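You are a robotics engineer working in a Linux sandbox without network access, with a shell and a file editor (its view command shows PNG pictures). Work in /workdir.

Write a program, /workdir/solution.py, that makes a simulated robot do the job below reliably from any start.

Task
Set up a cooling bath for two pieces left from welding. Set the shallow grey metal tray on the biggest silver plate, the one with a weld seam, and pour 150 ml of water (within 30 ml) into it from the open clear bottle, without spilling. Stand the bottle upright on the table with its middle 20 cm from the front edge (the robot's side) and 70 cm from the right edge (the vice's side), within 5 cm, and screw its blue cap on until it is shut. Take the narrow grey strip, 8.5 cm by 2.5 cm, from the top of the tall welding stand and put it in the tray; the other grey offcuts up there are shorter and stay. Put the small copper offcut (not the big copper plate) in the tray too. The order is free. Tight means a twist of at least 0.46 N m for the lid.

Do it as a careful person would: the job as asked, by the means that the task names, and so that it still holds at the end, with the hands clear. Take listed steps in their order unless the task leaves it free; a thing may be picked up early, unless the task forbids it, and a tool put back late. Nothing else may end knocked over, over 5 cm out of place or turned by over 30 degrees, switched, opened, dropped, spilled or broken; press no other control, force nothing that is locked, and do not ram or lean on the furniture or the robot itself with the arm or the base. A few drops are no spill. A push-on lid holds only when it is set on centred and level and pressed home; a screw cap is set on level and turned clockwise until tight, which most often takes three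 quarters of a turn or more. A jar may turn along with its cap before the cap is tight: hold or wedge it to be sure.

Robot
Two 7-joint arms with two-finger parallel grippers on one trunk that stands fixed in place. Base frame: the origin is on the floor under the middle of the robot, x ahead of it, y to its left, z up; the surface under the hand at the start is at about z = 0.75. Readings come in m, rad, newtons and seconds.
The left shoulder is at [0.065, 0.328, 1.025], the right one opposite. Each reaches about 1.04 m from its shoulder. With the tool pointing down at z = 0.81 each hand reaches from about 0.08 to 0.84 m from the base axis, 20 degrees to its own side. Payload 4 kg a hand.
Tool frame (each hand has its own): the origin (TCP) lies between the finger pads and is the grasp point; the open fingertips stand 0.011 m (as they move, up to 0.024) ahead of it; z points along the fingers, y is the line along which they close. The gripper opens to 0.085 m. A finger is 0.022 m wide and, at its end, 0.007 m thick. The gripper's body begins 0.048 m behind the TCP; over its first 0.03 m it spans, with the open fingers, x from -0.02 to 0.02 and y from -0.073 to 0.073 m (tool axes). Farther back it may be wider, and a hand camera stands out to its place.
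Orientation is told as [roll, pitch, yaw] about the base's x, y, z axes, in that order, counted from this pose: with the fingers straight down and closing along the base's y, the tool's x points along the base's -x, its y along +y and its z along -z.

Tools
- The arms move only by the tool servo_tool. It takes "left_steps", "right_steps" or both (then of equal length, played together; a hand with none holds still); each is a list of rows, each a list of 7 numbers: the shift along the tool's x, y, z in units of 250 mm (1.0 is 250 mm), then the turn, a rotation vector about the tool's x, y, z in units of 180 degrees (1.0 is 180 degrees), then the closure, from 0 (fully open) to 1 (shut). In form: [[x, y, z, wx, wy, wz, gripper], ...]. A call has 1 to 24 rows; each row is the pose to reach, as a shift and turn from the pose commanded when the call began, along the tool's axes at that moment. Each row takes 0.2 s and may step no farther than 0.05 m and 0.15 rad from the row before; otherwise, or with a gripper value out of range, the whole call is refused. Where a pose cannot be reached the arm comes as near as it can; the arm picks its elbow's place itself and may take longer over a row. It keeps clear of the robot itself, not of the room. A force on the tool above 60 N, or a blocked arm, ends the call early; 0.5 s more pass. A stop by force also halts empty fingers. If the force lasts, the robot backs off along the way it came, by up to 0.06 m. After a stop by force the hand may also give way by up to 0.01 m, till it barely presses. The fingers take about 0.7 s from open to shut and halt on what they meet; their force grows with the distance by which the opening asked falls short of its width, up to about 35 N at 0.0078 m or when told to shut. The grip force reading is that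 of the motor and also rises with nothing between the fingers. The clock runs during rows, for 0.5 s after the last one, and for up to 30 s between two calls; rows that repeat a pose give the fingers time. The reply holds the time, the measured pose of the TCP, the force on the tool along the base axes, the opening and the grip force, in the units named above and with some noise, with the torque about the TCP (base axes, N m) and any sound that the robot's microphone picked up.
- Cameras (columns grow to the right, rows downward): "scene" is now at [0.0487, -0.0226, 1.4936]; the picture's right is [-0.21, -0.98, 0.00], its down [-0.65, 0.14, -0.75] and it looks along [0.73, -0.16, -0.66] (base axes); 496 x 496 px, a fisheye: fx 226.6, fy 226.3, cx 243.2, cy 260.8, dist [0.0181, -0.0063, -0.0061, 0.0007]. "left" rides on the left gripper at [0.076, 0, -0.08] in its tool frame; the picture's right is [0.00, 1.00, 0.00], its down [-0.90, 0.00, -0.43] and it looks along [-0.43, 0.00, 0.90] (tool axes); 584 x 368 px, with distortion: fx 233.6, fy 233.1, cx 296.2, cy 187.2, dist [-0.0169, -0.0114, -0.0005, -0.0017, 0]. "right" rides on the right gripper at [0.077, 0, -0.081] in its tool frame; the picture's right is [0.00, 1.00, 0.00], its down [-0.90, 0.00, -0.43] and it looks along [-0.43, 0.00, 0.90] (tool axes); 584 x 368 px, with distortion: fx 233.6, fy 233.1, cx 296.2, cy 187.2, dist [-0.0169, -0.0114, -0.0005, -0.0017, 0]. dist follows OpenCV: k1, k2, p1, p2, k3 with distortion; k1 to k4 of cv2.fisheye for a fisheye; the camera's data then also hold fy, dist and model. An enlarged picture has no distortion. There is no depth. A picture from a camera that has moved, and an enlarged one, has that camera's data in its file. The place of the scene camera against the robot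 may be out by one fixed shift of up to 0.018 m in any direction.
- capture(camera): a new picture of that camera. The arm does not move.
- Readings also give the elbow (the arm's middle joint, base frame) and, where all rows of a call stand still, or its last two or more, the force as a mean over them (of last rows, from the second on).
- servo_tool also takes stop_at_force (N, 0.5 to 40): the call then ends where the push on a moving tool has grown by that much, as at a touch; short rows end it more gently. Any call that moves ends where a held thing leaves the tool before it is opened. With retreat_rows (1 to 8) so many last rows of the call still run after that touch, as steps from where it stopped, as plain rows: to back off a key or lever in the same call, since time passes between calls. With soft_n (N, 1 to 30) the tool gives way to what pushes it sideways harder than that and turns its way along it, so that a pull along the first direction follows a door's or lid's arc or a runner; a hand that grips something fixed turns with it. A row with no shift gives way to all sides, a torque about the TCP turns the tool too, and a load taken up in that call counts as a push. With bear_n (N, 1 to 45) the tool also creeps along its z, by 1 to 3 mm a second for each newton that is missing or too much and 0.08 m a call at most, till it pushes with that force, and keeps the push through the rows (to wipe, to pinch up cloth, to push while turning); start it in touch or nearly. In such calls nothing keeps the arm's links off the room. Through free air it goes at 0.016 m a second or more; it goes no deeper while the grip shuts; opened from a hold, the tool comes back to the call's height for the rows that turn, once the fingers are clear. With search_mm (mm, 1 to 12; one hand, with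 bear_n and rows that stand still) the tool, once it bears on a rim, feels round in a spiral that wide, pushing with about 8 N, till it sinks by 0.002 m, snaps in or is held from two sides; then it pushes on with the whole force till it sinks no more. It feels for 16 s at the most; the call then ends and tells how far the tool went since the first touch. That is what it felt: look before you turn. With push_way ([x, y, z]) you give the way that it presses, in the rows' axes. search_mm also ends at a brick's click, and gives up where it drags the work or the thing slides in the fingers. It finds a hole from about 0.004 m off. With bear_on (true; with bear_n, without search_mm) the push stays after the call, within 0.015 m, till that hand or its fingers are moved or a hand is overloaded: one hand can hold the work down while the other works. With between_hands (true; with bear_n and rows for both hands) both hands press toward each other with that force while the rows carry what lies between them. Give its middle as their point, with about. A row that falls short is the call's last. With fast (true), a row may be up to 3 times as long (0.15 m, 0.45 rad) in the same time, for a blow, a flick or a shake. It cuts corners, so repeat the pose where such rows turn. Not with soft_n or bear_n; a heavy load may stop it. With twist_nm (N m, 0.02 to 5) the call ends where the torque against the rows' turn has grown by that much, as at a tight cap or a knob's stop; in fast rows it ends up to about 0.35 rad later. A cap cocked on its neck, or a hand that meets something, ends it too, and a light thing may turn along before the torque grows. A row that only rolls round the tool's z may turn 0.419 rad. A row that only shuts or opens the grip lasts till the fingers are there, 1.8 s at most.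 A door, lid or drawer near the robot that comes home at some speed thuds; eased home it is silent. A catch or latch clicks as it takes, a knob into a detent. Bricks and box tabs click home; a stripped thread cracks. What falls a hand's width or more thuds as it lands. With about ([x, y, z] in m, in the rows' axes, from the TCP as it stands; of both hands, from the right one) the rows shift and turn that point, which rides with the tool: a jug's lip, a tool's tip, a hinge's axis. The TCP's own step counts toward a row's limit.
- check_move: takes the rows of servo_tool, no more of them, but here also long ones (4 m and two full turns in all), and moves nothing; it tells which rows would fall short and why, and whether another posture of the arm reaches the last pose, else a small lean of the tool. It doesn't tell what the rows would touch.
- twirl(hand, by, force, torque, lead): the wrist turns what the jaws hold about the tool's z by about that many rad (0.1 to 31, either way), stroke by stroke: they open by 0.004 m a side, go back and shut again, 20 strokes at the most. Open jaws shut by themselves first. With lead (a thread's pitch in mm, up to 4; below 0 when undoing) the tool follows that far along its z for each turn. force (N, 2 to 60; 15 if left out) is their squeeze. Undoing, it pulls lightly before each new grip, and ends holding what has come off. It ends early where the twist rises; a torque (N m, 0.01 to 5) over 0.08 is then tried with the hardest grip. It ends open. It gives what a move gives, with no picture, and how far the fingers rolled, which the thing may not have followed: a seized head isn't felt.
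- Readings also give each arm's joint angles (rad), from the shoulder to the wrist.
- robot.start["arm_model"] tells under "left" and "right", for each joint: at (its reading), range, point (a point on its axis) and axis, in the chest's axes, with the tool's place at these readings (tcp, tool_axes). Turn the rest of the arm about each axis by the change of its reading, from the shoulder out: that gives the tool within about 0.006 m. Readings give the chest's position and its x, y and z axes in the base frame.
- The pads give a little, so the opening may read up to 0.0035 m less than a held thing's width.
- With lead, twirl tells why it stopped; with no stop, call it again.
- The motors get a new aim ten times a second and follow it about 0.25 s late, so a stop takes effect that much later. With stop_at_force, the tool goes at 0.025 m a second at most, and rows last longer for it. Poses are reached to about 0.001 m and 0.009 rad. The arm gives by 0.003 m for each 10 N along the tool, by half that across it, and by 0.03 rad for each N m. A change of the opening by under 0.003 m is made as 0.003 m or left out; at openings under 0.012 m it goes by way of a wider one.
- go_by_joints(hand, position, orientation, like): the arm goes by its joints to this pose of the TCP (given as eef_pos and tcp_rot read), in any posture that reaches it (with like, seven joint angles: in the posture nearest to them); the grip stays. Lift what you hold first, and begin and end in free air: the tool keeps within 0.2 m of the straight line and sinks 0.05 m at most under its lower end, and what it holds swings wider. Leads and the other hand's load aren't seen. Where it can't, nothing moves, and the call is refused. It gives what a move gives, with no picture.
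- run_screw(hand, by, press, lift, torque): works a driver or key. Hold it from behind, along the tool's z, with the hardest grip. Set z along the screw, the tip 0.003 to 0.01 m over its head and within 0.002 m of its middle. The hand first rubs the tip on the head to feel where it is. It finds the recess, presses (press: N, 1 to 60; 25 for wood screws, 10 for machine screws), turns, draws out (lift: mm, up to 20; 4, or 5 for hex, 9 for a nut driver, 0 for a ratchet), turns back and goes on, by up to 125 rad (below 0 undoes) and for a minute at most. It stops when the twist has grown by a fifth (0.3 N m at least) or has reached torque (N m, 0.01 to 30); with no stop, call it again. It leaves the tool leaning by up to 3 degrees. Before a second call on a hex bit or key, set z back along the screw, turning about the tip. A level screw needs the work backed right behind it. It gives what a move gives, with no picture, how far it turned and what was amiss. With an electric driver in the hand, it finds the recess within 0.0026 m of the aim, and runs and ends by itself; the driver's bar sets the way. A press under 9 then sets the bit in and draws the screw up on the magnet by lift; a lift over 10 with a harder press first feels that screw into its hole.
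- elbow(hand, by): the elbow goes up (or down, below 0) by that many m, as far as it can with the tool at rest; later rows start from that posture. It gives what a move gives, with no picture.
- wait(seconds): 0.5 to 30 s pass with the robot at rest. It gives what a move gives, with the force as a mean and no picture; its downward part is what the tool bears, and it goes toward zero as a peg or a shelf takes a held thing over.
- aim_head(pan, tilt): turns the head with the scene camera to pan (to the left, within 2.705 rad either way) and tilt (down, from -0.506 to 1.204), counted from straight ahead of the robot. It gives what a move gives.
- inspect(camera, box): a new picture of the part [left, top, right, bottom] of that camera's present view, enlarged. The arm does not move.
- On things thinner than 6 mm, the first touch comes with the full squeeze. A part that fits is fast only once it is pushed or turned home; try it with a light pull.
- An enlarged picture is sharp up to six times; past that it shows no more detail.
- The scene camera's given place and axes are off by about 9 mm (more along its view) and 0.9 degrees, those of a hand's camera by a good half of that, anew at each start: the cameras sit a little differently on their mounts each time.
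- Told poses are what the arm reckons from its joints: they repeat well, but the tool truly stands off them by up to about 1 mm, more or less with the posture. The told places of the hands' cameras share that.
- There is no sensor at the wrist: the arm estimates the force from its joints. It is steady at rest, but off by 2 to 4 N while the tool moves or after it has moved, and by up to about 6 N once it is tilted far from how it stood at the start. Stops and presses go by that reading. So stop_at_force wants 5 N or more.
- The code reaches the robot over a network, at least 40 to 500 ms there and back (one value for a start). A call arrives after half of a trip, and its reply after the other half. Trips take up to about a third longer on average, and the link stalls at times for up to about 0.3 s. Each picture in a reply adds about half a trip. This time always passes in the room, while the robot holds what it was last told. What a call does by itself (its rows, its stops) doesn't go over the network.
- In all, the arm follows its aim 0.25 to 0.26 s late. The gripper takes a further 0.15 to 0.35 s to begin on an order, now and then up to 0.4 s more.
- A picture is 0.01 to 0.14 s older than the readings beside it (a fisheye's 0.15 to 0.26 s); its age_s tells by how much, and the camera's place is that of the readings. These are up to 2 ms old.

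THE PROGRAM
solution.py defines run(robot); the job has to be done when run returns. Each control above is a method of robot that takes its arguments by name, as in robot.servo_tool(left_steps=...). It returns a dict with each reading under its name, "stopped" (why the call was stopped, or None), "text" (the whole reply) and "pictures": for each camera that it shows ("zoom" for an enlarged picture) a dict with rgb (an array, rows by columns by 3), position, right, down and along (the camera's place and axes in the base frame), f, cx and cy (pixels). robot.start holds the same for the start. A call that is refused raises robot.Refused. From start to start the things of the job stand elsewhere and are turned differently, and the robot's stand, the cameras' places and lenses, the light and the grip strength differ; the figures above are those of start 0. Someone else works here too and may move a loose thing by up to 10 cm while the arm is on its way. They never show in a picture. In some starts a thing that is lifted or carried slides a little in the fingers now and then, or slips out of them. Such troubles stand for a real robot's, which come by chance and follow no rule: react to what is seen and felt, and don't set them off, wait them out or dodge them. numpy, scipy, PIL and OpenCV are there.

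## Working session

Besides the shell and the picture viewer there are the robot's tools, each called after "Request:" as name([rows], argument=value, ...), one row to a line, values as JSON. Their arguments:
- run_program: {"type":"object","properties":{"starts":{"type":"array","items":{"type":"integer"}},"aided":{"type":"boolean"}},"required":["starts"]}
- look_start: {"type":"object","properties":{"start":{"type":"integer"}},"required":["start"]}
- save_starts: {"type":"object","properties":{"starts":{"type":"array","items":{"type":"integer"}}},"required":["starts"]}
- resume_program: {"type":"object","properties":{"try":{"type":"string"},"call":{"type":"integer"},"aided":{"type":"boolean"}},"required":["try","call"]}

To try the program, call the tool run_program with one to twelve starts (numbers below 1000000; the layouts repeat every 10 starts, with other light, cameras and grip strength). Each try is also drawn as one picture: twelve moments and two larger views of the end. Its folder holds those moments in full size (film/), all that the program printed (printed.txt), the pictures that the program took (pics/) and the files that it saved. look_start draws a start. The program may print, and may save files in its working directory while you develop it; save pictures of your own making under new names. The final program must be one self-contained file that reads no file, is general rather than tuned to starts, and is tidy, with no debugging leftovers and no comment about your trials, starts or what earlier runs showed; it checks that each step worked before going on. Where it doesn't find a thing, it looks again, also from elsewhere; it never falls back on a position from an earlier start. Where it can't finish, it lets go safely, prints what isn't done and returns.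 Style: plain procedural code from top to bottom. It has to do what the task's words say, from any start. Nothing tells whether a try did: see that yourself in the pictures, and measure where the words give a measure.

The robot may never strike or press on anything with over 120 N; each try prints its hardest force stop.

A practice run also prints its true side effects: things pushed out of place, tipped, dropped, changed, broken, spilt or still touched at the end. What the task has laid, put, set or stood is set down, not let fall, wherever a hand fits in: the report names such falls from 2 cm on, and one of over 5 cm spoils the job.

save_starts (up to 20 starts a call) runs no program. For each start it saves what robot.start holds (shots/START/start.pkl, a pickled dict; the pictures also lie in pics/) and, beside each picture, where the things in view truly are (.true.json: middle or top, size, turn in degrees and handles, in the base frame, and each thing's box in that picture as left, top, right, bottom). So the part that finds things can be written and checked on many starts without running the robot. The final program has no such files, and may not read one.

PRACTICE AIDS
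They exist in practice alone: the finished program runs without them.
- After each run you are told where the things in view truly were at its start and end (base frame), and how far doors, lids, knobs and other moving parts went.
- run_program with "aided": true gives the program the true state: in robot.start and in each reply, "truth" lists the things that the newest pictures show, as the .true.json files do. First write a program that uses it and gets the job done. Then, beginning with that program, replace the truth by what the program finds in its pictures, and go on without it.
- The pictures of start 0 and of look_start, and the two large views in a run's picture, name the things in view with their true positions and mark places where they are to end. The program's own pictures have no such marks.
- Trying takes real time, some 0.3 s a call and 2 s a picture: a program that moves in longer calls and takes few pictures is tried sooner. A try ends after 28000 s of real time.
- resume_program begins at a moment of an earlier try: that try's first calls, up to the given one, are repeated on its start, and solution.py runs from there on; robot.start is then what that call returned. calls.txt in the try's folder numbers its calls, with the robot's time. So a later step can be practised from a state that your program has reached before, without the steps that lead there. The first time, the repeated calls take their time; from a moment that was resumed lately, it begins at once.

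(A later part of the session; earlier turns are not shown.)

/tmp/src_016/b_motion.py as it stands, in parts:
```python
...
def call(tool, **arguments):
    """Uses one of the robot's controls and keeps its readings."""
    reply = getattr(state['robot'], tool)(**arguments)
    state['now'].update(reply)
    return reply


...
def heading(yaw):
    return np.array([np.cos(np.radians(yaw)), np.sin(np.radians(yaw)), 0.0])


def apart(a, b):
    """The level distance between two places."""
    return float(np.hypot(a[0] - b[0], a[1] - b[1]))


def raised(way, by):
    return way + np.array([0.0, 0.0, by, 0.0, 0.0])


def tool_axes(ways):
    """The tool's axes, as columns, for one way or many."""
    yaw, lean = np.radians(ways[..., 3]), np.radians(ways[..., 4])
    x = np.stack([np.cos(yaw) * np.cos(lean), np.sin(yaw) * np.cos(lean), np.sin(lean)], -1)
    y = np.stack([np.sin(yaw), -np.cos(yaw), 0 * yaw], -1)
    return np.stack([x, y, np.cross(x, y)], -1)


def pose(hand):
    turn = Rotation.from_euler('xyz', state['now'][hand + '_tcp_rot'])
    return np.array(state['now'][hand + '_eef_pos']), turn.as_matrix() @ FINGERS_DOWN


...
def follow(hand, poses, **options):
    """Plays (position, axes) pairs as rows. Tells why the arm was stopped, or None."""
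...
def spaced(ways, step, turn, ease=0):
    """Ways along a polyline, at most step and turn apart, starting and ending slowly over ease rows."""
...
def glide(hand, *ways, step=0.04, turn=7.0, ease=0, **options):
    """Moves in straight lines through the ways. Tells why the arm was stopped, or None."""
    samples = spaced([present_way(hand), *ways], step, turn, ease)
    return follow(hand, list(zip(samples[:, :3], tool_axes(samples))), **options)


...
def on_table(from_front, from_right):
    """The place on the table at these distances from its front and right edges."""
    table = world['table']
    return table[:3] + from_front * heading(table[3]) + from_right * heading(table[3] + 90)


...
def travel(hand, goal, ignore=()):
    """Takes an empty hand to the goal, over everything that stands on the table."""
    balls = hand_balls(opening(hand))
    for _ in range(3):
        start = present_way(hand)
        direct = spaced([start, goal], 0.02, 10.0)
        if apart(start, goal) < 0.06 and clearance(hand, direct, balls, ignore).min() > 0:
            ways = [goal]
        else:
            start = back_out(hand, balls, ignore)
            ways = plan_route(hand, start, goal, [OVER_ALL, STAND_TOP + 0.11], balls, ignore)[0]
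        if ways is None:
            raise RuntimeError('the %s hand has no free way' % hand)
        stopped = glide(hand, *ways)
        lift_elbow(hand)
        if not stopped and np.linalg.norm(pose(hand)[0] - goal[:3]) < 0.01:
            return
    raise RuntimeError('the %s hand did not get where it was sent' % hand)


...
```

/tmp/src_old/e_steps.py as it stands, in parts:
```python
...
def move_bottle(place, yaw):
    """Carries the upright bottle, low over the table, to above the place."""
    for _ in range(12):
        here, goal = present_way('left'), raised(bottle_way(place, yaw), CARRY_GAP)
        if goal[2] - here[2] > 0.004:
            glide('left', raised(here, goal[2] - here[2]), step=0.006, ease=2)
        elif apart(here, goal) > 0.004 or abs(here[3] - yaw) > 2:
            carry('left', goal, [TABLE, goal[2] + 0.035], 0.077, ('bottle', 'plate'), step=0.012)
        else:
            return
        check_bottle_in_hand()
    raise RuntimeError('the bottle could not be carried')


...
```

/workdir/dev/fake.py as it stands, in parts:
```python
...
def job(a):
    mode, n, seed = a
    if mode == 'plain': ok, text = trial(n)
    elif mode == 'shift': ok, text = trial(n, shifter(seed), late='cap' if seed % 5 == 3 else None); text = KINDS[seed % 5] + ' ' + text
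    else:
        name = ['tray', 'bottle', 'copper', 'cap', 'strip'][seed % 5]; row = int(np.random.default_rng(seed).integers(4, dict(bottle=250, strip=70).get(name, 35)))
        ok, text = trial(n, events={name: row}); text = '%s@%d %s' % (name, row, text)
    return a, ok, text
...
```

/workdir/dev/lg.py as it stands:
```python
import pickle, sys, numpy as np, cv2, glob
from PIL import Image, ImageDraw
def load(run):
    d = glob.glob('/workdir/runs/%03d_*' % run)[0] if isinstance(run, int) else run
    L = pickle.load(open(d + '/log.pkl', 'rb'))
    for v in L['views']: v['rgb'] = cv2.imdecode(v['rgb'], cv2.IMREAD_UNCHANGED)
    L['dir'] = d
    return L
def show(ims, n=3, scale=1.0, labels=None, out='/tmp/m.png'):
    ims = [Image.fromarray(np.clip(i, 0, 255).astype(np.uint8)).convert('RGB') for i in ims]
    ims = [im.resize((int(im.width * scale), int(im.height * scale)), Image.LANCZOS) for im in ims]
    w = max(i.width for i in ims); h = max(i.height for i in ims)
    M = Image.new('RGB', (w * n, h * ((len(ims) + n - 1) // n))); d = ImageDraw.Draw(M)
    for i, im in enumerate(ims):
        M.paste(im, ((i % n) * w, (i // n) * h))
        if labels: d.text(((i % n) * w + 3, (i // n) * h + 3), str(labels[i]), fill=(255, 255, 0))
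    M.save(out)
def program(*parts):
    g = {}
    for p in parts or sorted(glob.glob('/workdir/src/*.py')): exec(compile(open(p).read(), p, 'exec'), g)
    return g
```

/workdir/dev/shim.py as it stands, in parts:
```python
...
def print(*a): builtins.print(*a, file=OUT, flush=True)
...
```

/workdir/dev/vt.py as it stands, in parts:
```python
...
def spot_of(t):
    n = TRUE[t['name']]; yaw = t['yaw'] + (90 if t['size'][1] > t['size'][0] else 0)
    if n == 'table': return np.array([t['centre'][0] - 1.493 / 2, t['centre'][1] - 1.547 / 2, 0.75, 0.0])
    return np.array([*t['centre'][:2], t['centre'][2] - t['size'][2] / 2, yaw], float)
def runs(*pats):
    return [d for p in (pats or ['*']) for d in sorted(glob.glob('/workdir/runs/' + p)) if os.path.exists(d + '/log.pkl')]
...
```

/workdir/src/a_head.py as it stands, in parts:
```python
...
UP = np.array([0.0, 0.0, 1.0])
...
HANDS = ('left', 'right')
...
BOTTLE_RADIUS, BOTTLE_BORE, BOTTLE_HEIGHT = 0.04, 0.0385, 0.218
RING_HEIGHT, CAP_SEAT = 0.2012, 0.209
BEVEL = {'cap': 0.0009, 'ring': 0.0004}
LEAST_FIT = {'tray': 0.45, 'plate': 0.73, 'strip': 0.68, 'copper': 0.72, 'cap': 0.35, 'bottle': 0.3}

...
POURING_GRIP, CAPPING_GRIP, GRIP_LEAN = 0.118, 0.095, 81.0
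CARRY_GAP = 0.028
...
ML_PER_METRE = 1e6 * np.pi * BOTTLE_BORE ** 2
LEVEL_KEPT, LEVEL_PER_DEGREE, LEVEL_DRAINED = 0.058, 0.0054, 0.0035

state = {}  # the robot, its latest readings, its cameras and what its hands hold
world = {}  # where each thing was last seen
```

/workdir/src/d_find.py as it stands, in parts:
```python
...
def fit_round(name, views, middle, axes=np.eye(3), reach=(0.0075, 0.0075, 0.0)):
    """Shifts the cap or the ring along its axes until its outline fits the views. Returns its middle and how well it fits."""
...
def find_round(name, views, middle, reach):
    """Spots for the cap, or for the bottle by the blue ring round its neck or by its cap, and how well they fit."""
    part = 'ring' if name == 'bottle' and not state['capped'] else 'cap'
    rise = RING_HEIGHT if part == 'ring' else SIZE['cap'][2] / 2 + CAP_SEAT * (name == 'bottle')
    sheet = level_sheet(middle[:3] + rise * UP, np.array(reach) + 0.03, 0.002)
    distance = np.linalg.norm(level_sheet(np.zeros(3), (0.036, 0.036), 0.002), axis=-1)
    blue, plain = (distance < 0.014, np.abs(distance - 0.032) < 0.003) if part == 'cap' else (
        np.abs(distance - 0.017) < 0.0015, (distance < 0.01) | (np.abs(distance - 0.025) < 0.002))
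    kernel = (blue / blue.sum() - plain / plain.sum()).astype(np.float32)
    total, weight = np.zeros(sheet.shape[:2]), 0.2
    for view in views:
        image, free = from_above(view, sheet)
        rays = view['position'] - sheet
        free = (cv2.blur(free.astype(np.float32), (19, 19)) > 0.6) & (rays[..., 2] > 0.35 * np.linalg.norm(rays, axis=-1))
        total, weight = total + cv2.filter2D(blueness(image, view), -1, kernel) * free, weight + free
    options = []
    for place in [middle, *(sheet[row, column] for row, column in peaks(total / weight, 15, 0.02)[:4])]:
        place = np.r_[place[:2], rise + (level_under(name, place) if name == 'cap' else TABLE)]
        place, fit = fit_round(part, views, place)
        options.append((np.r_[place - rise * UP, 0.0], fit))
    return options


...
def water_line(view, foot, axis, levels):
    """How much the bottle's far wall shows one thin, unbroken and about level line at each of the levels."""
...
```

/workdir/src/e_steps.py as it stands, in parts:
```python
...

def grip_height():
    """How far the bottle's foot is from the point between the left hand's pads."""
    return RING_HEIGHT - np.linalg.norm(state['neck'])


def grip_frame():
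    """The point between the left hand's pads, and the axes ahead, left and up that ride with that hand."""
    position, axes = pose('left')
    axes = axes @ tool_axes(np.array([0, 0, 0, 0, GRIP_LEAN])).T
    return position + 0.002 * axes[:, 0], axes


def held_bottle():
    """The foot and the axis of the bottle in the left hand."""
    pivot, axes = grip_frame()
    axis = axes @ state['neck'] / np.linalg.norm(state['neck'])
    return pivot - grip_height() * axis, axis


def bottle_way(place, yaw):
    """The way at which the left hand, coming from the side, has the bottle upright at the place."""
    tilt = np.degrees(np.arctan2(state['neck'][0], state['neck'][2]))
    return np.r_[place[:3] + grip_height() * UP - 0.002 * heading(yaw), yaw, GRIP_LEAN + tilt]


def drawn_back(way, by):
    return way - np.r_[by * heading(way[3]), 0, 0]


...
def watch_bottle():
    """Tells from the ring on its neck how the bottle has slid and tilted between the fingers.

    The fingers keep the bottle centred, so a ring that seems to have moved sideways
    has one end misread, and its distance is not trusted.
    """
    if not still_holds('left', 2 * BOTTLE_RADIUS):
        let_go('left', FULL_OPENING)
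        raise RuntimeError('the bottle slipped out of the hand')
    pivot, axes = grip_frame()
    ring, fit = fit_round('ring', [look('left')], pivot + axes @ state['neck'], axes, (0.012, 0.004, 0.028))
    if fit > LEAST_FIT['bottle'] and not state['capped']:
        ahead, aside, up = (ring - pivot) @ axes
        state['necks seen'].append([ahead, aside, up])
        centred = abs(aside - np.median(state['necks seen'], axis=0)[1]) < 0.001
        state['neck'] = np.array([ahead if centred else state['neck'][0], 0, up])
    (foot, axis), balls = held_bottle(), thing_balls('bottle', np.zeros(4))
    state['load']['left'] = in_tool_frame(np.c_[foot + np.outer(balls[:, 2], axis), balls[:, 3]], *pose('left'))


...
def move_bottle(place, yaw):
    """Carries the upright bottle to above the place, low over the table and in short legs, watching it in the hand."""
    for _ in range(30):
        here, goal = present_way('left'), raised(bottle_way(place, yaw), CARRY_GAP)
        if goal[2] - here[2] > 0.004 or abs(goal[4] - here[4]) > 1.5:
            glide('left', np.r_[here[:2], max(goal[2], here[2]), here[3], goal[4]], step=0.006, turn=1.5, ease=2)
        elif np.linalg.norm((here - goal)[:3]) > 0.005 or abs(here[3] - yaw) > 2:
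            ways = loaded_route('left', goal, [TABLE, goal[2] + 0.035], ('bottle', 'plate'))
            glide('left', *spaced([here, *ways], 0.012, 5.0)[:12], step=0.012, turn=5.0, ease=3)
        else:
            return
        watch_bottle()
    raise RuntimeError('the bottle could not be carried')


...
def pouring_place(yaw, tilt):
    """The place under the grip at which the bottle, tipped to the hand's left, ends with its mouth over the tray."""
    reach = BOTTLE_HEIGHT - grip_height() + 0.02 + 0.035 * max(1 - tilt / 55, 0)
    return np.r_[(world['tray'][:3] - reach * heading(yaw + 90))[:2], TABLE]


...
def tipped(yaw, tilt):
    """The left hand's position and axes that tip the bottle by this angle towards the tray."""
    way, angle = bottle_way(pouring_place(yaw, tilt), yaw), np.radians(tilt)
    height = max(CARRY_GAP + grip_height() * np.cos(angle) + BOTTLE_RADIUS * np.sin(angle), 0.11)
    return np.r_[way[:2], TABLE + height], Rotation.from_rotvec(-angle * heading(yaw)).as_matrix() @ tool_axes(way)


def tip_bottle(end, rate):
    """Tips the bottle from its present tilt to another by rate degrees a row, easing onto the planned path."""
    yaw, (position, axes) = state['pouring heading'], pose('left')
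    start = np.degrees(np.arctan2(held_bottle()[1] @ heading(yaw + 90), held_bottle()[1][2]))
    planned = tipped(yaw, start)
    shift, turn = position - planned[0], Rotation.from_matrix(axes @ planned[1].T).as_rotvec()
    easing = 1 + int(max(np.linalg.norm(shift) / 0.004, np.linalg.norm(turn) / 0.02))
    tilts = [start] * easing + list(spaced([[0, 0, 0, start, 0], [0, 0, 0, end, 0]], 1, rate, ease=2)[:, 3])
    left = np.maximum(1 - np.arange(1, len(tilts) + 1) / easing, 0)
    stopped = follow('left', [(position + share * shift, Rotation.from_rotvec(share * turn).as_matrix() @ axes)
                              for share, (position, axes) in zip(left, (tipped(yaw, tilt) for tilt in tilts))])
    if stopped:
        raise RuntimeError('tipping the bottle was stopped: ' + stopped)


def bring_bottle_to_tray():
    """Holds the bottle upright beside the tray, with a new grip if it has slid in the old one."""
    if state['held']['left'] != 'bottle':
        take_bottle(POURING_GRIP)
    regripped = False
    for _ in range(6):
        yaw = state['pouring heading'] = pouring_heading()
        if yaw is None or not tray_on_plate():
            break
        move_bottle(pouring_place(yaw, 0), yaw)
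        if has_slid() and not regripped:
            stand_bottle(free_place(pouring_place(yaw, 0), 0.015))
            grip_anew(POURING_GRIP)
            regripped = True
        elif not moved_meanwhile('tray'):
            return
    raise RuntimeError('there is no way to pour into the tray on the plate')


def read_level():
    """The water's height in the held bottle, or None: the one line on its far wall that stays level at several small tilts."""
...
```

```bash
cd /workdir; sed -i "s/if fit > LEAST_FIT\['bottle'\] and not/if fit > LEAST_FIT['ring'] and not/" src/e_steps.py; sed -i "s/'cap': 0.35, 'bottle': 0.3}/'cap': 0.35, 'bottle': 0.3, 'ring': 0.22}/" src/a_head.py; cat dev/vfind.py; cat > dev/replay.py <<'EOF'
"""Replays the logged finds with the present code: python dev/replay.py names 'run patterns' [-v]"""
import sys; sys.path.insert(0,'/workdir/dev')
from vt import *
names=sys.argv[1].split(','); verbose='-v' in sys.argv
for d in runs(*[a for a in sys.argv[2:] if a!='-v']):
    L=load(d); state['first views']=L['views'][:13]; out=[]
    for k,f in enumerate(L['finds']):
        if f['name'] not in names or (f['near'] is None and f['name'] not in ('cap','bottle') and not verbose): continue
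        world.clear(); world.update(f['world']); state['mount fix']=f['fix']; state['capped']=f['capped']
        views=[L['views'][i] for i in f['views']]; n=f['name']
        middle, reach = (np.r_[on_table(0.27, 0.8), 0], (0.27, 0.52)) if f['near'] is None else (f['near'], (0.125, 0.125))
        o=sorted((find_round if n in ('cap','bottle') else find_flat)(n,views,middle,reach),key=lambda o:-o[1])
        t=views[-1]['truth'].get(n); 
        if not o: out.append('#%d%s none'%(k,n[0])); continue
        rival=max([s for p,s in o if apart(p,o[0][0])>.012],default=0)
        out.append('#%d%s/%s %.2f(%.2f) e%s'%(k,n[0],''.join(v['camera'][0] for v in views)[:3],o[0][1],rival,'%.1f'%(apart(o[0][0],spot_of(t))*1000) if t else '?'))
    print(d.split('/')[-1],' '.join(out))
EOF
OMP_NUM_THREADS=1 python dev/replay.py bottle,cap '016*'
```

```text
import sys; sys.path.insert(0,'/workdir/dev')
from vt import *
np.set_printoptions(linewidth=220,suppress=True,precision=2)
names=sys.argv[1].split(',')
def job(d):
    L=setup(d); out=[]
    for i,f in enumerate(L['finds']):
        if f['name'] not in names or 'world' not in f: continue
        V=[L['views'][k] for k in f['views']]; world.clear(); world.update(f['world']); state['capped']=f.get('capped',False)
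        if 'fix' in f: state['mount fix']=f['fix']
        elif f['name']=='bottle' and len(V)==2: V=[[v for v in L['views'][:f['views'][0]] if v['camera']=='scene'][-1]]+V
        tt=V[-1]['truth'].get(f['name'])
        if tt is None or 5<tt['tilt']<175: continue
        tr=spot_of(tt); t=time.time()
        middle, reach = (np.r_[on_table(0.27, 0.8), 0], (0.27, 0.52)) if f['near'] is None else (f['near'], (0.125, 0.125))
        D=(find_round if f['name'] in ('cap','bottle') else find_flat)(f['name'],V,middle,reach)
        s,fit=max(D,key=lambda o:o[1],default=(None,0)); s=s if fit>LEAST_FIT[f['name']] else None
        good=max([x[1] for x in D if apart(x[0],tr)<.008],default=0); bad=max([x[1] for x in D if apart(x[0],tr)>=.015],default=0)
        e=np.full(4,np.nan) if s is None else np.r_[(s-tr)[:3]*1000,wrap(s[3]-tr[3],180)*(f['name'] not in ('cap','bottle'))]
        kind=f['name']+':'+('all' if f['near'] is None else ''.join(v['camera'][0].replace('l','h').replace('r','h') for v in V)+('^' if tr[2]>1 else '+' if tr[2]>.7515 else ''))+'c'*state['capped']
        out.append((kind,d.split('/')[-1],i,good,bad,e,time.time()-t))
    return out
from multiprocessing import Pool
with Pool(2) as p: R=sum(p.map(job,runs(*sys.argv[2:]),1),[])
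for kind in sorted({r[0] for r in R}):
    S=[r for r in R if r[0]==kind]; E=np.array([r[5] for r in S]); e=np.hypot(E[:,0],E[:,1])
    print('%-12s n%3d good min %.2f med %.2f | bad max %.2f med %.2f | err med %.1f max %.1f bias %s yaw max %.1f | %.1fs'%(kind,len(S),min(r[3] for r in S),np.median([r[3] for r in S]),max(r[4] for r in S),np.median([r[4] for r in S]),np.nanmedian(e),np.nanmax(e),np.nanmedian(E[:,:2],0).round(1),np.nanmax(abs(E[:,3])),np.mean([r[6] for r in S])))
    for r in [r for r,x in zip(S,e) if not x<(6 if kind.endswith(':s') else 3) or r[3]<r[4]+.05][:4]: print('      ',r[1],r[2],'%.2f %.2f'%r[3:5],r[5].round(1))
016_start20 #0b/lrs 0.78(-0.01) e1.8 #3c/lrs 0.81(0.18) e1.8 #6b/s 0.71(0.06) e1.0 #9b/s 0.71(0.06) e1.0 #12b/s 0.72(0.06) e1.0 #14b/s 0.71(0.07) e1.0 #17b/s 0.71(0.07) e1.0 #20b/s 0.69(0.03) e1.0 #23b/s 0.71(0.07) e1.0 #24b/sll 0.53(0.11) e1.9 #25b/s 0.72(0.06) e1.0 #26b/s 0.72(0.03) e1.0 #27b/s 0.72(0.07) e1.0 #28c/rr 0.62(0.06) e1.5 #29b/s 0.58(0.04) e4.4
016_start21 #0b/lrs 0.81(0.12) e2.2 #3c/lrs 0.78(0.18) e2.9 #6b/s 0.73(0.05) e2.2 #9b/s 0.73(0.04) e2.2 #12b/s 0.73(0.05) e2.2 #14b/s 0.73(0.05) e2.2 #17b/s 0.73(0.04) e2.2 #20b/s 0.73(0.05) e2.2 #23b/s 0.73(0.05) e2.2 #24b/sll 0.69(0.10) e1.9 #25b/s 0.73(0.06) e2.1 #26b/s 0.73(0.04) e2.1 #27b/s 0.73(0.05) e2.1 #28c/s 0.65(0.07) e3.9 #29c/rr 0.64(0.04) e3.5 #30b/s 0.58(0.08) e6.0
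016_start22 #0b/lrs 0.79(0.01) e2.0 #3c/lrs 0.83(0.17) e2.9 #6b/s 0.71(0.08) e2.3 #9b/s 0.71(0.08) e2.1 #12b/s 0.71(0.08) e2.1 #15b/s 0.69(0.07) e2.1 #18b/s 0.70(0.08) e2.5 #21b/s 0.70(0.08) e2.3 #24b/s 0.71(0.09) e2.3 #25b/sll 0.62(0.06) e1.6 #26b/s 0.71(0.08) e2.0 #27b/s 0.71(0.08) e2.0 #28b/s 0.71(0.07) e2.0
016_start23 #0b/lrs 0.81(-0.04) e0.9 #3c/lrs 0.74(0.21) e1.3 #6b/s 0.71(0.02) e0.6 #9b/s 0.71(0.02) e0.6 #12b/s 0.71(0.02) e0.6 #15b/s 0.70(0.01) e0.6 #19b/s 0.70(0.06) e0.6 #22b/s 0.70(0.02) e0.3 #23b/sll 0.60(0.02) e1.4 #24b/s 0.72(0.02) e0.3 #25b/s 0.71(0.02) e0.3 #26b/s 0.72(0.02) e0.3 #27c/s 0.64(0.07) e1.0 #28c/rr 0.59(0.05) e1.9 #29b/s 0.56(0.07) e4.8
```

```bash
cd /workdir; sed -i "s/RING_HEIGHT, CAP_SEAT = 0.2012, 0.209/RING_HEIGHT, CAP_SEAT, CAP_SHUT = 0.2012, 0.209, 0.2055/" src/a_head.py; sed -i "s/SIZE\['cap'\]\[2\] \/ 2 + CAP_SEAT \* (name == 'bottle')/SIZE['cap'][2] \/ 2 + CAP_SHUT * (name == 'bottle')/" src/d_find.py; OMP_NUM_THREADS=1 python dev/fake.py slip "[14,32,62,74]" | cut -c1-900
```

```text
('slip', 2, 14) False strip@13 159 calls 453 s cpu 4 ml 151 off 0.000 search s,lay_in_t l s,search s,make_roo s,let_go_s,RuntimeError('there is no room for the hand') fetch_piece:242>make_room:550,lay_in_t l c,set_tray r,make_roo s,let_go_s,RuntimeError('there is no room for the hand') fetch_piece:242>make_room:550,make_roo s,let_go_s,RuntimeError('there is no room for the hand') fetch_piece:242>make_room:550,stand_bo [] ['Not done: putting the strip in the tray (there is no room for the hand).']
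('slip', 6, 32) False copper@31 160 calls 454 s cpu 5 ml 151 off 0.000 search s,lay_in_t l s,lay_in_t l c,search c,set_tray r,stand_bo [] []
('slip', 2, 62) False copper@17 173 calls 483 s cpu 10 ml 151 off 0.000 search s,lay_in_t l s,lay_in_t l c,search c,let_go_s,RuntimeError('the left hand has no free way') fetch_piece:268>find_dropped:144>search:98>park:303>travel:265,let_go_s,RuntimeError('the left hand has no free way') move_tray:347>park:303>travel:265,lay_in_t l c,set_tray r,stand_bo [] ['The left hand could not be taken clear: the left hand has no free way.', 'The left hand could not be taken clear: the left hand has no free way.']
('slip', 4, 74) True strip@17 195 calls 521 s cpu 6 ml 151 off 0.000 search s,lay_in_t l s,search s,lay_in_t r s,let_go_s,RuntimeError('the right hand has no free way with the strip') fetch_piece:265>lay_in_tray:215>carry:381>loaded_route:372,lay_in_t r c,set_tray r,search s,lay_in_t r s,stand_bo [] []
bad 3 of 4
```

```bash
cd /workdir; cat > /tmp/a.py <<'EOF'
import sys; sys.path.insert(0,'dev')
import fake, numpy as np
np.set_printoptions(precision=3,suppress=True,linewidth=200)
_p=fake.program
def prog(*a):
    g=_p(*a)
    if a: return g
    f=g['let_go_safely']
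    def h():
        w=g['world']; print({k:(v-[*w['table'][:2],0,0]) for k,v in w.items() if k!='table'})
        for hand in g['HANDS']:
            way=g['present_way'](hand); print(hand,way-[*w['table'][:2],0,0,0],g['opening'](hand),g['clearance'](hand,way,g['hand_balls'](g['opening'](hand))),g['arm_joints'](hand,way[None])[2])
        raise SystemExit
    g['let_go_safely']=h; return g
fake.program=prog
for s in (14,62,74):
    try: fake.job(('slip',s//5%10,s))
    except SystemExit: pass
EOF
OMP_NUM_THREADS=1 python /tmp/a.py
```

```text
{'tray': array([0.173, 1.12 , 0.75 , 2.   ]), 'plate': array([ 0.364,  0.67 ,  0.75 , -3.   ]), 'cap': array([0.22 , 0.579, 0.75 , 0.   ]), 'copper': array([ 0.119,  0.778,  0.75 , 56.   ]), 'strip': array([0.389, 1.16 , 0.75 , 0.   ]), 'bottle': array([0.144, 0.882, 0.75 , 0.   ])}
left [0.16  1.249 1.14  0.    0.   ] 0.038 [0.09] [0.08]
right [0.18 0.35 1.1  0.   0.  ] 0.085 [0.114] [0.104]
{'bottle': array([0.144, 0.882, 0.75 , 0.   ]), 'tray': array([0.173, 1.12 , 0.75 , 2.   ]), 'plate': array([ 0.364,  0.67 ,  0.75 , -3.   ]), 'cap': array([0.22 , 0.579, 0.75 , 0.   ]), 'copper': array([ 0.23 ,  0.743,  0.75 , 68.938]), 'strip': array([ 0.2  ,  1.121,  0.753, 92.   ])}
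left [ 0.23   0.743  0.819 68.938 30.   ] 0.038 [0.045] [0.035]
right [ 0.179  0.349  1.1   -0.     0.   ] 0.085 [0.114] [0.104]
{'bottle': array([0.043, 0.827, 0.75 , 0.   ]), 'tray': array([ 0.071,  1.03 ,  0.75 , 52.   ]), 'plate': array([  0.473,   0.718,   0.75 , 100.   ]), 'cap': array([0.22 , 0.579, 0.75 , 0.   ]), 'copper': array([ 0.157,  0.577,  0.75 , 99.   ]), 'strip': array([0.296, 1.174, 0.75 , 0.   ])}
left [0.16  1.299 1.14  0.    0.   ] 0.038 [0.068] [0.08]
right [ 0.289  1.174  0.815  0.    40.   ] 0.026 [0.033] [0.077]
```

View /workdir/runs/016_start21/film.png

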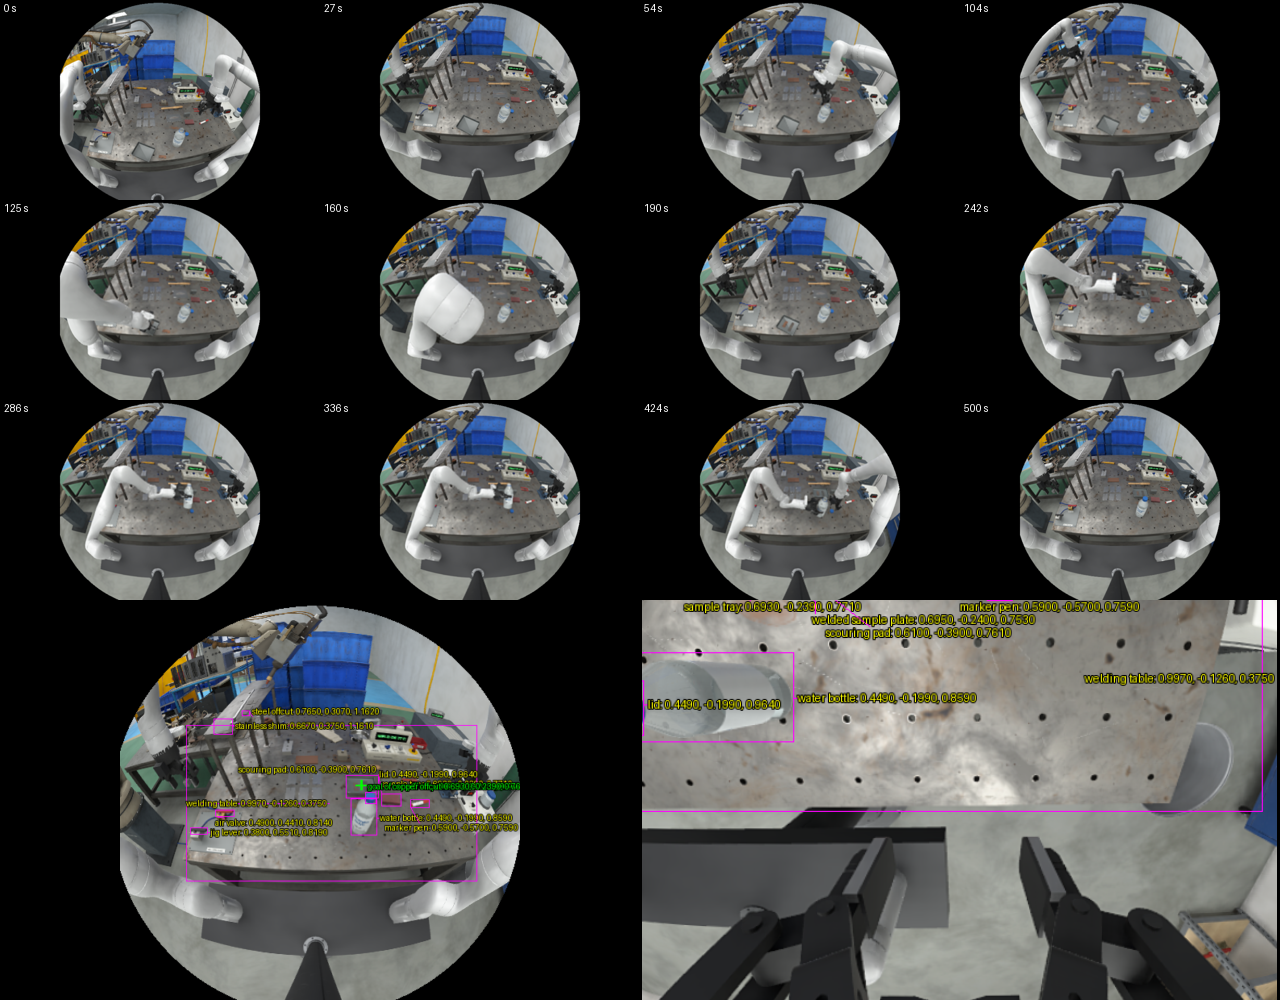

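```bash
cd /workdir; sed -i 's/\[OVER_ALL, STAND_TOP + 0.11\], balls, ignore)\[0\]/[OVER_ALL, STAND_TOP + 0.11, TABLE], balls, ignore)[0]/' src/b_motion.py; grep -n -B8 -m1 ">> water_level" runs/016_start23/log.txt | cut -c1-150; grep -n "^12[0-9] " runs/016_start23/calls.txt | cut -c1-120; head -3 runs/016_start23/calls.txt | cut -c1-150; cat dev/test_repick.py | head -40
```

```text
150-116 217.8 servo l 1 [0.4071, -0.1497, 0.8681] [-95.1  81. ] w 0.0779 Fz -3.6 q [0.2, 1.1, -0.4, 1.9, 1.4, -1.1, -0.1] ez 1.2109  
151-   neck [ 0.   0.  83.2] middle [ 0.4069 -0.1517  0.8591] tilt 0.2 ('true', [0.407, -0.153, 0.859], 0)
152-   truth 220.0 bottle [0.407, -0.153, 0.887] 15.0 0
153-118 220.0 servo l 7 [0.407, -0.1492, 0.896] [-95.1  80.9] w 0.0779 Fz -7.5 q [0.2, 1.0, -0.4, 1.9, 1.4, -1.1, -0.1] ez 1.2358  
154-   neck [ 0.   0.  82.4] middle [ 0.4068 -0.1512  0.8862] tilt 0.2 ('true', [0.407, -0.153, 0.887], 0)
155-   truth 223.8 bottle [0.49, -0.256, 0.887] 30.0 0
156-120 223.8 servo l 14 [0.4888, -0.2524, 0.8963] [-80.3  80.8] w 0.0779 Fz -6.6 q [0.4, 1.1, -0.4, 1.7, 0.9, -0.9, -0.0] ez 1.22  
157-   neck [-0.   0.  83.4] middle [ 0.4891 -0.2543  0.8875] tilt 0.2 ('true', [0.49, -0.256, 0.887], 0)
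158:>> water_level []
120:120 223.8 s servo_tool
121:121 223.8 s capture
122:122 224.0 s inspect
123:123 225.3 s servo_tool
124:124 227.9 s wait
125:125 228.0 s capture
126:126 228.2 s inspect
127:127 230.4 s servo_tool
128:128 233.1 s wait
129:129 233.2 s capture
1 2.2 s servo_tool
2 11.6 s go_by_joints
3 13.1 s servo_tool
def run(robot):
    state.update({'robot': robot, 'now': dict(robot.start), 'closure': {'left': 0.55, 'right': 0.0}, 'plain view': {},
                  'load': {hand: np.zeros((0, 4)) for hand in HANDS},
                  'mount fix': {camera: np.zeros(6) for camera in (*HANDS, 'scene')}})
    def where():
        t = [t for t in call('capture', camera='left')['truth'] if t['name'] == 'run-off strip']
        print(state['now']['clock'], pose('left')[0], t[0]['centre'] if t else None)
        return np.r_[t[0]['centre'][:2], 0.753] if t else p
    p = np.array([0.401, 0.253, 0.753])
    glide('left', raised(present_way('left'), 0.05), raised(pinch_way(p, -54.0, 0, 0.026), 0.12))
    for h in (0.04,):
        p = where()
        way = pinch_way(p, -54.0, 0, 0.026)
        glide('left', raised(way, h))
    glide('left', raised(way, 0.005), step=0.005, stop_at_force=10)
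    print(touch_down('left', way, 0.012))
    glide('left', raised(present_way('left'), 0.0006))
    print(set_grip('left', 0))
    glide('left', raised(way, 0.04), step=0.01)
    way = pinch_way(np.array([0.395, 0.265, 0.753]), -80.0, 0, 0.026)
    glide('left', raised(way, 0.04), raised(way, 0.01), step=0.01)
    where()
    print(touch_down('left', way, 0.012))
    set_grip('left', 0.036)
    glide('left', raised(way, 0.15))
    where()
```

```bash
cd /workdir; cat > dev/test_spill.py <<'EOF'


def run(robot):
    state.update({'robot': robot, 'now': dict(robot.start), 'closure': {'left': 1.0, 'right': 0.0}, 'plain view': {},
                  'held': {'left': 'bottle', 'right': None}, 'load': {hand: np.zeros((0, 4)) for hand in HANDS},
                  'mount fix': {c: np.array(v) for c, v in FIX.items()}, 'necks seen': [], 'capped': False,
                  'neck': np.array([0, 0, .0832]), 'neck at first': np.array([0, 0, .0832]), 'pouring heading': -80.0})
    world.update({k: np.array(v) for k, v in WORLD.items()})
    world['tray'] = world['tray'] + [-0.17, 0.05, 0, 0]
    glide('left', raised(bottle_way(pouring_place(-80.0, 0), -80.0), CARRY_GAP), step=0.012, ease=3)
    a = read_level()
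    tip_bottle(60, 3.0); tip_bottle(90.3, 0.6); call('wait', seconds=7.0); tip_bottle(0, 3.0)
    b = read_level()
    print(a, b, (a - b) * ML_PER_METRE, state['necks seen'])
EOF
python - <<'EOF'
import pickle
L=pickle.load(open('runs/016_start23/log.pkl','rb')); f=[f for f in L['finds'] if f['call']<=122][-1]
src=''.join(open('src/'+n).read() for n in ('a_head.py','b_motion.py','c_camera.py','d_find.py','e_steps.py'))
open('solution.py','w').write(src+'\nFIX=%r\nWORLD=%r\n'%({k:v.tolist() for k,v in f['fix'].items()},{k:v.tolist() for k,v in f['world'].items()})+open('dev/test_spill.py').read())
print(f['world'])
EOF
```

```text
{'table': array([ 0.20021953, -0.9474509 ,  0.75      ,  0.02839257]), 'bottle': array([ 0.40692306, -0.1519172 ,  0.75      ,  0.        ]), 'tray': array([  0.64733784,  -0.22602781,   0.756     , -25.5       ]), 'plate': array([  0.64753391,  -0.22753343,   0.75      , 154.5       ]), 'cap': array([ 0.41972306, -0.3689172 ,  0.75      ,  0.        ]), 'copper': array([ 6.22301485e-01, -2.14640046e-01,  7.59000000e-01,  2.44500000e+02]), 'strip': array([ 0.6733003 , -0.23785756,  0.759     , 64.5       ])}
```

Request:
resume_program(try="016_start23", call=120, aided=true)

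```text
start 23: the program ran to its end; ended at 292 s after 32 calls; force stops 0; side effects: spilled 127 ml or g; water bottle is still touched; something was spilt; picture: runs/017_start23/film.png
truly, at the start (base frame, m): sample tray middle [0.284, 0.214, 0.765], turned -165.0 degrees; welded sample plate middle [0.649, -0.229, 0.753], turned 155.0 degrees; water bottle middle [0.408, -0.153, 0.859], turned 16.0 degrees; welding table middle [0.947, -0.176, 0.375], turned -90.0 degrees; run-off strip middle [0.622, 0.247, 1.161], turned -90.0 degrees; copper offcut middle [0.428, 0.072, 0.752], turned 59.0 degrees; stainless shim middle [0.617, 0.325, 1.161], turned -76.0 degrees; air valve middle [0.44, 0.391, 0.814], turned to 0.0 degrees (shut 0.0, open 90.0); jig lever middle [0.33, 0.501, 0.819], turned to 0.0 degrees (shut 0.0, open 90.0); lid middle [0.42, -0.37, 0.758], turned -90.0 degrees; steel offcut middle [0.775, 0.264, 1.161], turned -88.0 degrees; scouring pad middle [0.56, -0.44, 0.761]
truly, at the end (base frame, m): sample tray middle [0.649, -0.228, 0.771], turned 154.0 degrees; welded sample plate middle [0.649, -0.229, 0.753], turned 155.0 degrees; water bottle middle [0.34, -0.2, 0.893], turned 30.0 degrees; welding table middle [0.947, -0.176, 0.375], turned -90.0 degrees; run-off strip middle [0.675, -0.239, 0.761], turned -26.0 degrees; copper offcut middle [0.624, -0.217, 0.762], turned -26.0 degrees; lid middle [0.42, -0.37, 0.758], turned -90.0 degrees; 3 mm test coupon middle [0.6, -0.055, 0.751], turned -88.0 degrees; scouring pad middle [0.56, -0.44, 0.761]; 3 mm test coupon middle [0.6, 0.015, 0.751], turned -93.0 degrees; marker pen middle [0.54, -0.62, 0.759], turned -75.0 degrees; 3 mm test coupon middle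 [0.6, 0.085, 0.751], turned -89.0 degrees; steel block middle [0.66, -0.44, 0.775], turned -85.0 degrees; 1.5 mm test coupon middle [0.715, -0.055, 0.751], turned -91.0 degrees
truly, parts that move: air valve turns from 0 (shut) to 90 (open) degrees: 0 at the start, 0 to 0 on the way, 0 at the end; jig lever turns from 0 (shut) to 90 (open) degrees: 0 at the start, 0 to 0 on the way, 0 at the end; vice screw handle turns from 0 (shut) to 2448 (open) degrees: 0 at the start, 0 to 0 on the way, 0 at the end; vice jaw slides from 0 (shut) to 34 (open) mm: 0 at the start, 0 to 0 on the way, 0 at the end; locating dowel slides from 0 (shut) to 12 (open) mm: 0 at the start, 0 to 0 on the way, 0 at the end
0.08560000000000015 0.05440000000000006 145.2867221764447 [[np.float64(-0.0015000000000000128), np.float64(-0.000250000000000024), np.float64(0.08245000000000002)], [np.float64(-0.0012500000000000124), np.float64(-0.0002499999999999753), np.float64(0.08244999999999997)], [np.float64(-0.0015000000000000148), np.float64(-0.0007499999999999392), np.float64(0.08244999999999997)], [np.float64(-0.0035000000000000014), np.float64(-0.0005000000000000457), np.float64(0.08219999999999994)], [np.float64(-0.0034999999999999996), np.float64(-0.0007500000000000164), np.float64(0.08220000000000001)], [np.float64(-0.0032499999999999977), np.float64(-0.0004999999999999961), np.float64(0.08220000000000006)]]
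```

```bash
cd /workdir; python - <<'EOF'
p='src/e_steps.py'; s=open(p).read()
a=s.index('def grip_height'); b=s.index('def drawn_back')
s=s[:a]+'''def grip_height():
    """How far the bottle's foot is below the point between the left hand's pads."""
    return RING_HEIGHT - state['neck'][2]


def grip_frame():
    """The point between the left hand's pads, and the axes ahead, left and up that ride with that hand."""
    position, axes = pose('left')
    axes = axes @ tool_axes(np.array([0, 0, 0, 0, GRIP_LEAN])).T
    return position + 0.002 * axes[:, 0], axes


def held_bottle():
    """The foot and the axis of the bottle in the left hand."""
    pivot, axes = grip_frame()
    return pivot + axes @ (state['neck'] - RING_HEIGHT * UP), axes[:, 2]


def bottle_way(place, yaw):
    """The way at which the left hand, coming from the side, has the bottle upright at the place."""
    return np.r_[place[:3] + grip_height() * UP - (0.002 + state['neck'][0]) * heading(yaw), yaw, GRIP_LEAN]


'''+s[b:]
s=s.replace('"""Tells from the ring on its neck how the bottle has slid and tilted between the fingers.','"""Tells from the ring on its neck how the bottle has slid between the fingers.')
s=s.replace('''        if goal[2] - here[2] > 0.004 or abs(goal[4] - here[4]) > 1.5:
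            glide('left', np.r_[here[:2], max(goal[2], here[2]), here[3], goal[4]], step=0.006, turn=1.5, ease=2)
''','''        if goal[2] - here[2] > 0.004:
            glide('left', np.r_[here[:2], goal[2], here[3], goal[4]], step=0.006, ease=2)
''')
a=s.index('def tip_bottle'); b=s.index('def bring_bottle_to_tray')
s=s[:a]+'''def tip_bottle(end, rate):
    """Tips the bottle from its present tilt to another by rate degrees a row, after easing onto the planned path."""
    yaw, axis = state['pouring heading'], held_bottle()[1]
    start = np.degrees(np.arctan2(axis @ heading(yaw + 90), axis[2]))
    (here, _), (planned, axes) = pose('left'), tipped(yaw, start)
    easing = np.linspace(here, planned, 1 + int(np.linalg.norm(planned - here) / 0.004))[1:]
    tilts = spaced([[0, 0, 0, start, 0], [0, 0, 0, end, 0]], 1, rate, ease=2)[:, 3]
    stopped = follow('left', [(position, axes) for position in easing] + [tipped(yaw, tilt) for tilt in tilts])
    if stopped:
        raise RuntimeError('tipping the bottle was stopped: ' + stopped)


'''+s[b:]
open(p,'w').write(s)
EOF
cat > dev/test_spill.py <<'EOF'


_work = work_through
def work_through(*steps):
    if steps[0][1] is survey: return _work(*steps)
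    if 'real tray' in state: return True
    t = state['real tray'] = world['tray'].copy(); world['tray'] = world['plate'] + [0, 0, .006, 0]; world.pop('copper', None)
    _obs, _mm = obstacles, moved_meanwhile
    globals()['obstacles'] = lambda ignore: _obs(ignore) + [(t[:2], t[3], .08, .065, 0.0, .78)]
    globals()['moved_meanwhile'] = lambda name: name != 'tray' and _mm(name)
    _wl = water_level; seen = []
    def wl():
        seen.append(_wl()); return seen[-1]
    globals()['water_level'] = wl
    _work(('pouring', pour))
    builtins.print('levels', np.round(seen, 4), 'ml', round((seen[0] - seen[-1]) * ML_PER_METRE), 'looks', len(state['necks seen']))
    return True
EOF
cat > /tmp/a.py <<'EOF'
import sys; sys.path.insert(0,'dev')
from vt import *
# levels in 016 re-read with the shift model
for d in runs('016_start2[013]'):
    L=load(d); out=[]
    for w in L['water']:
        state['mount fix']={'left':w['fix']}; v=L['views'][w['view']]; r=L['views'][w['view']-1]
        p,a=r['tool']['left']; axes=a@tool_axes(np.array([0,0,0,0,81.])).T; pivot=p+.002*axes[:,0]
        ring,fit=fit_round('ring',[r],pivot+axes@[0,0,.0832],axes,(.012,.004,.028)); n=(ring-pivot)@axes
        res=[]
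        for lat in (0,1):
            foot=pivot+axes@(n*[1,lat,1]-RING_HEIGHT*UP); levels=np.arange(.03,.128,.0002)
            line=water_line(v,foot,axes[:,2],levels); res.append('%.1f'%(1000*levels[ndimage.gaussian_filter1d(line,3).argmax()]))
        out.append('/'.join(res))
    print(d[-7:],' | '.join(' '.join(out[i:i+3]) for i in range(0,len(out),3)))
EOF
OMP_NUM_THREADS=1 python /tmp/a.py
```

```text
start20 92.2/92.2 94.0/93.2 95.4/93.6 | 69.6/69.6 71.2/70.0 72.2/70.6 | 58.0/57.8 59.2/58.0 60.4/58.2
start21 93.8/94.0 95.4/94.0 96.6/93.8 | 72.2/72.2 73.2/71.4 73.8/71.0 | 60.8/60.8 62.0/60.4 62.8/59.6
start23 86.6/86.6 87.4/87.2 87.8/87.6 | 66.6/66.6 67.4/67.2 68.0/67.6 | 55.6/55.6 56.4/56.2 56.8/56.4
```

```bash
cd /workdir; python - <<'EOF'
p='src/e_steps.py'; s=open(p).read()
s=s.replace('''        state['necks seen'].append([ahead, aside, up])
        centred = abs(aside - np.median(state['necks seen'], axis=0)[1]) < 0.001
        state['neck'] = np.array([ahead if centred else state['neck'][0], 0, up])
''','''        state['neck aside'].append(aside)
        centred = np.median(state['neck aside'])
        state['neck'] = np.array([ahead if abs(aside - centred) < 0.001 else state['neck'][0], centred, up])
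''').replace("'necks seen': []","'neck aside': []")
open(p,'w').write(s)
p='src/a_head.py'; s=open(p).read()
s=s.replace("0.058, 0.0054, 0.0035","0.0605, 0.0054, 0.0025"); open(p,'w').write(s)
EOF
sed -i "s/necks seen/neck aside/" dev/test_spill.py; OMP_NUM_THREADS=1 python dev/fake.py slip "[1,6,11,16]" | cut -c1-200; cat src/*.py dev/shim.py dev/test_spill.py > solution.py; python -m py_compile solution.py
```

```text
('slip', 0, 1) True bottle@120 165 calls 426 s cpu 2 ml 139 off 0.000 search s,lay_in_t l s,lay_in_t l c,set_tray r,stand_bo,stand_bo [] []
('slip', 1, 6) True bottle@113 162 calls 426 s cpu 2 ml 138 off 0.000 search s,lay_in_t l s,lay_in_t l c,set_tray r,stand_bo,stand_bo [] []
('slip', 2, 11) True bottle@36 164 calls 434 s cpu 3 ml 139 off 0.000 search s,lay_in_t l s,lay_in_t l c,set_tray r,stand_bo,stand_bo [] []
('slip', 3, 16) True bottle@136 163 calls 426 s cpu 3 ml 138 off 0.000 search s,lay_in_t l s,lay_in_t l c,set_tray r,stand_bo,stand_bo [] []
bad 0 of 4
```

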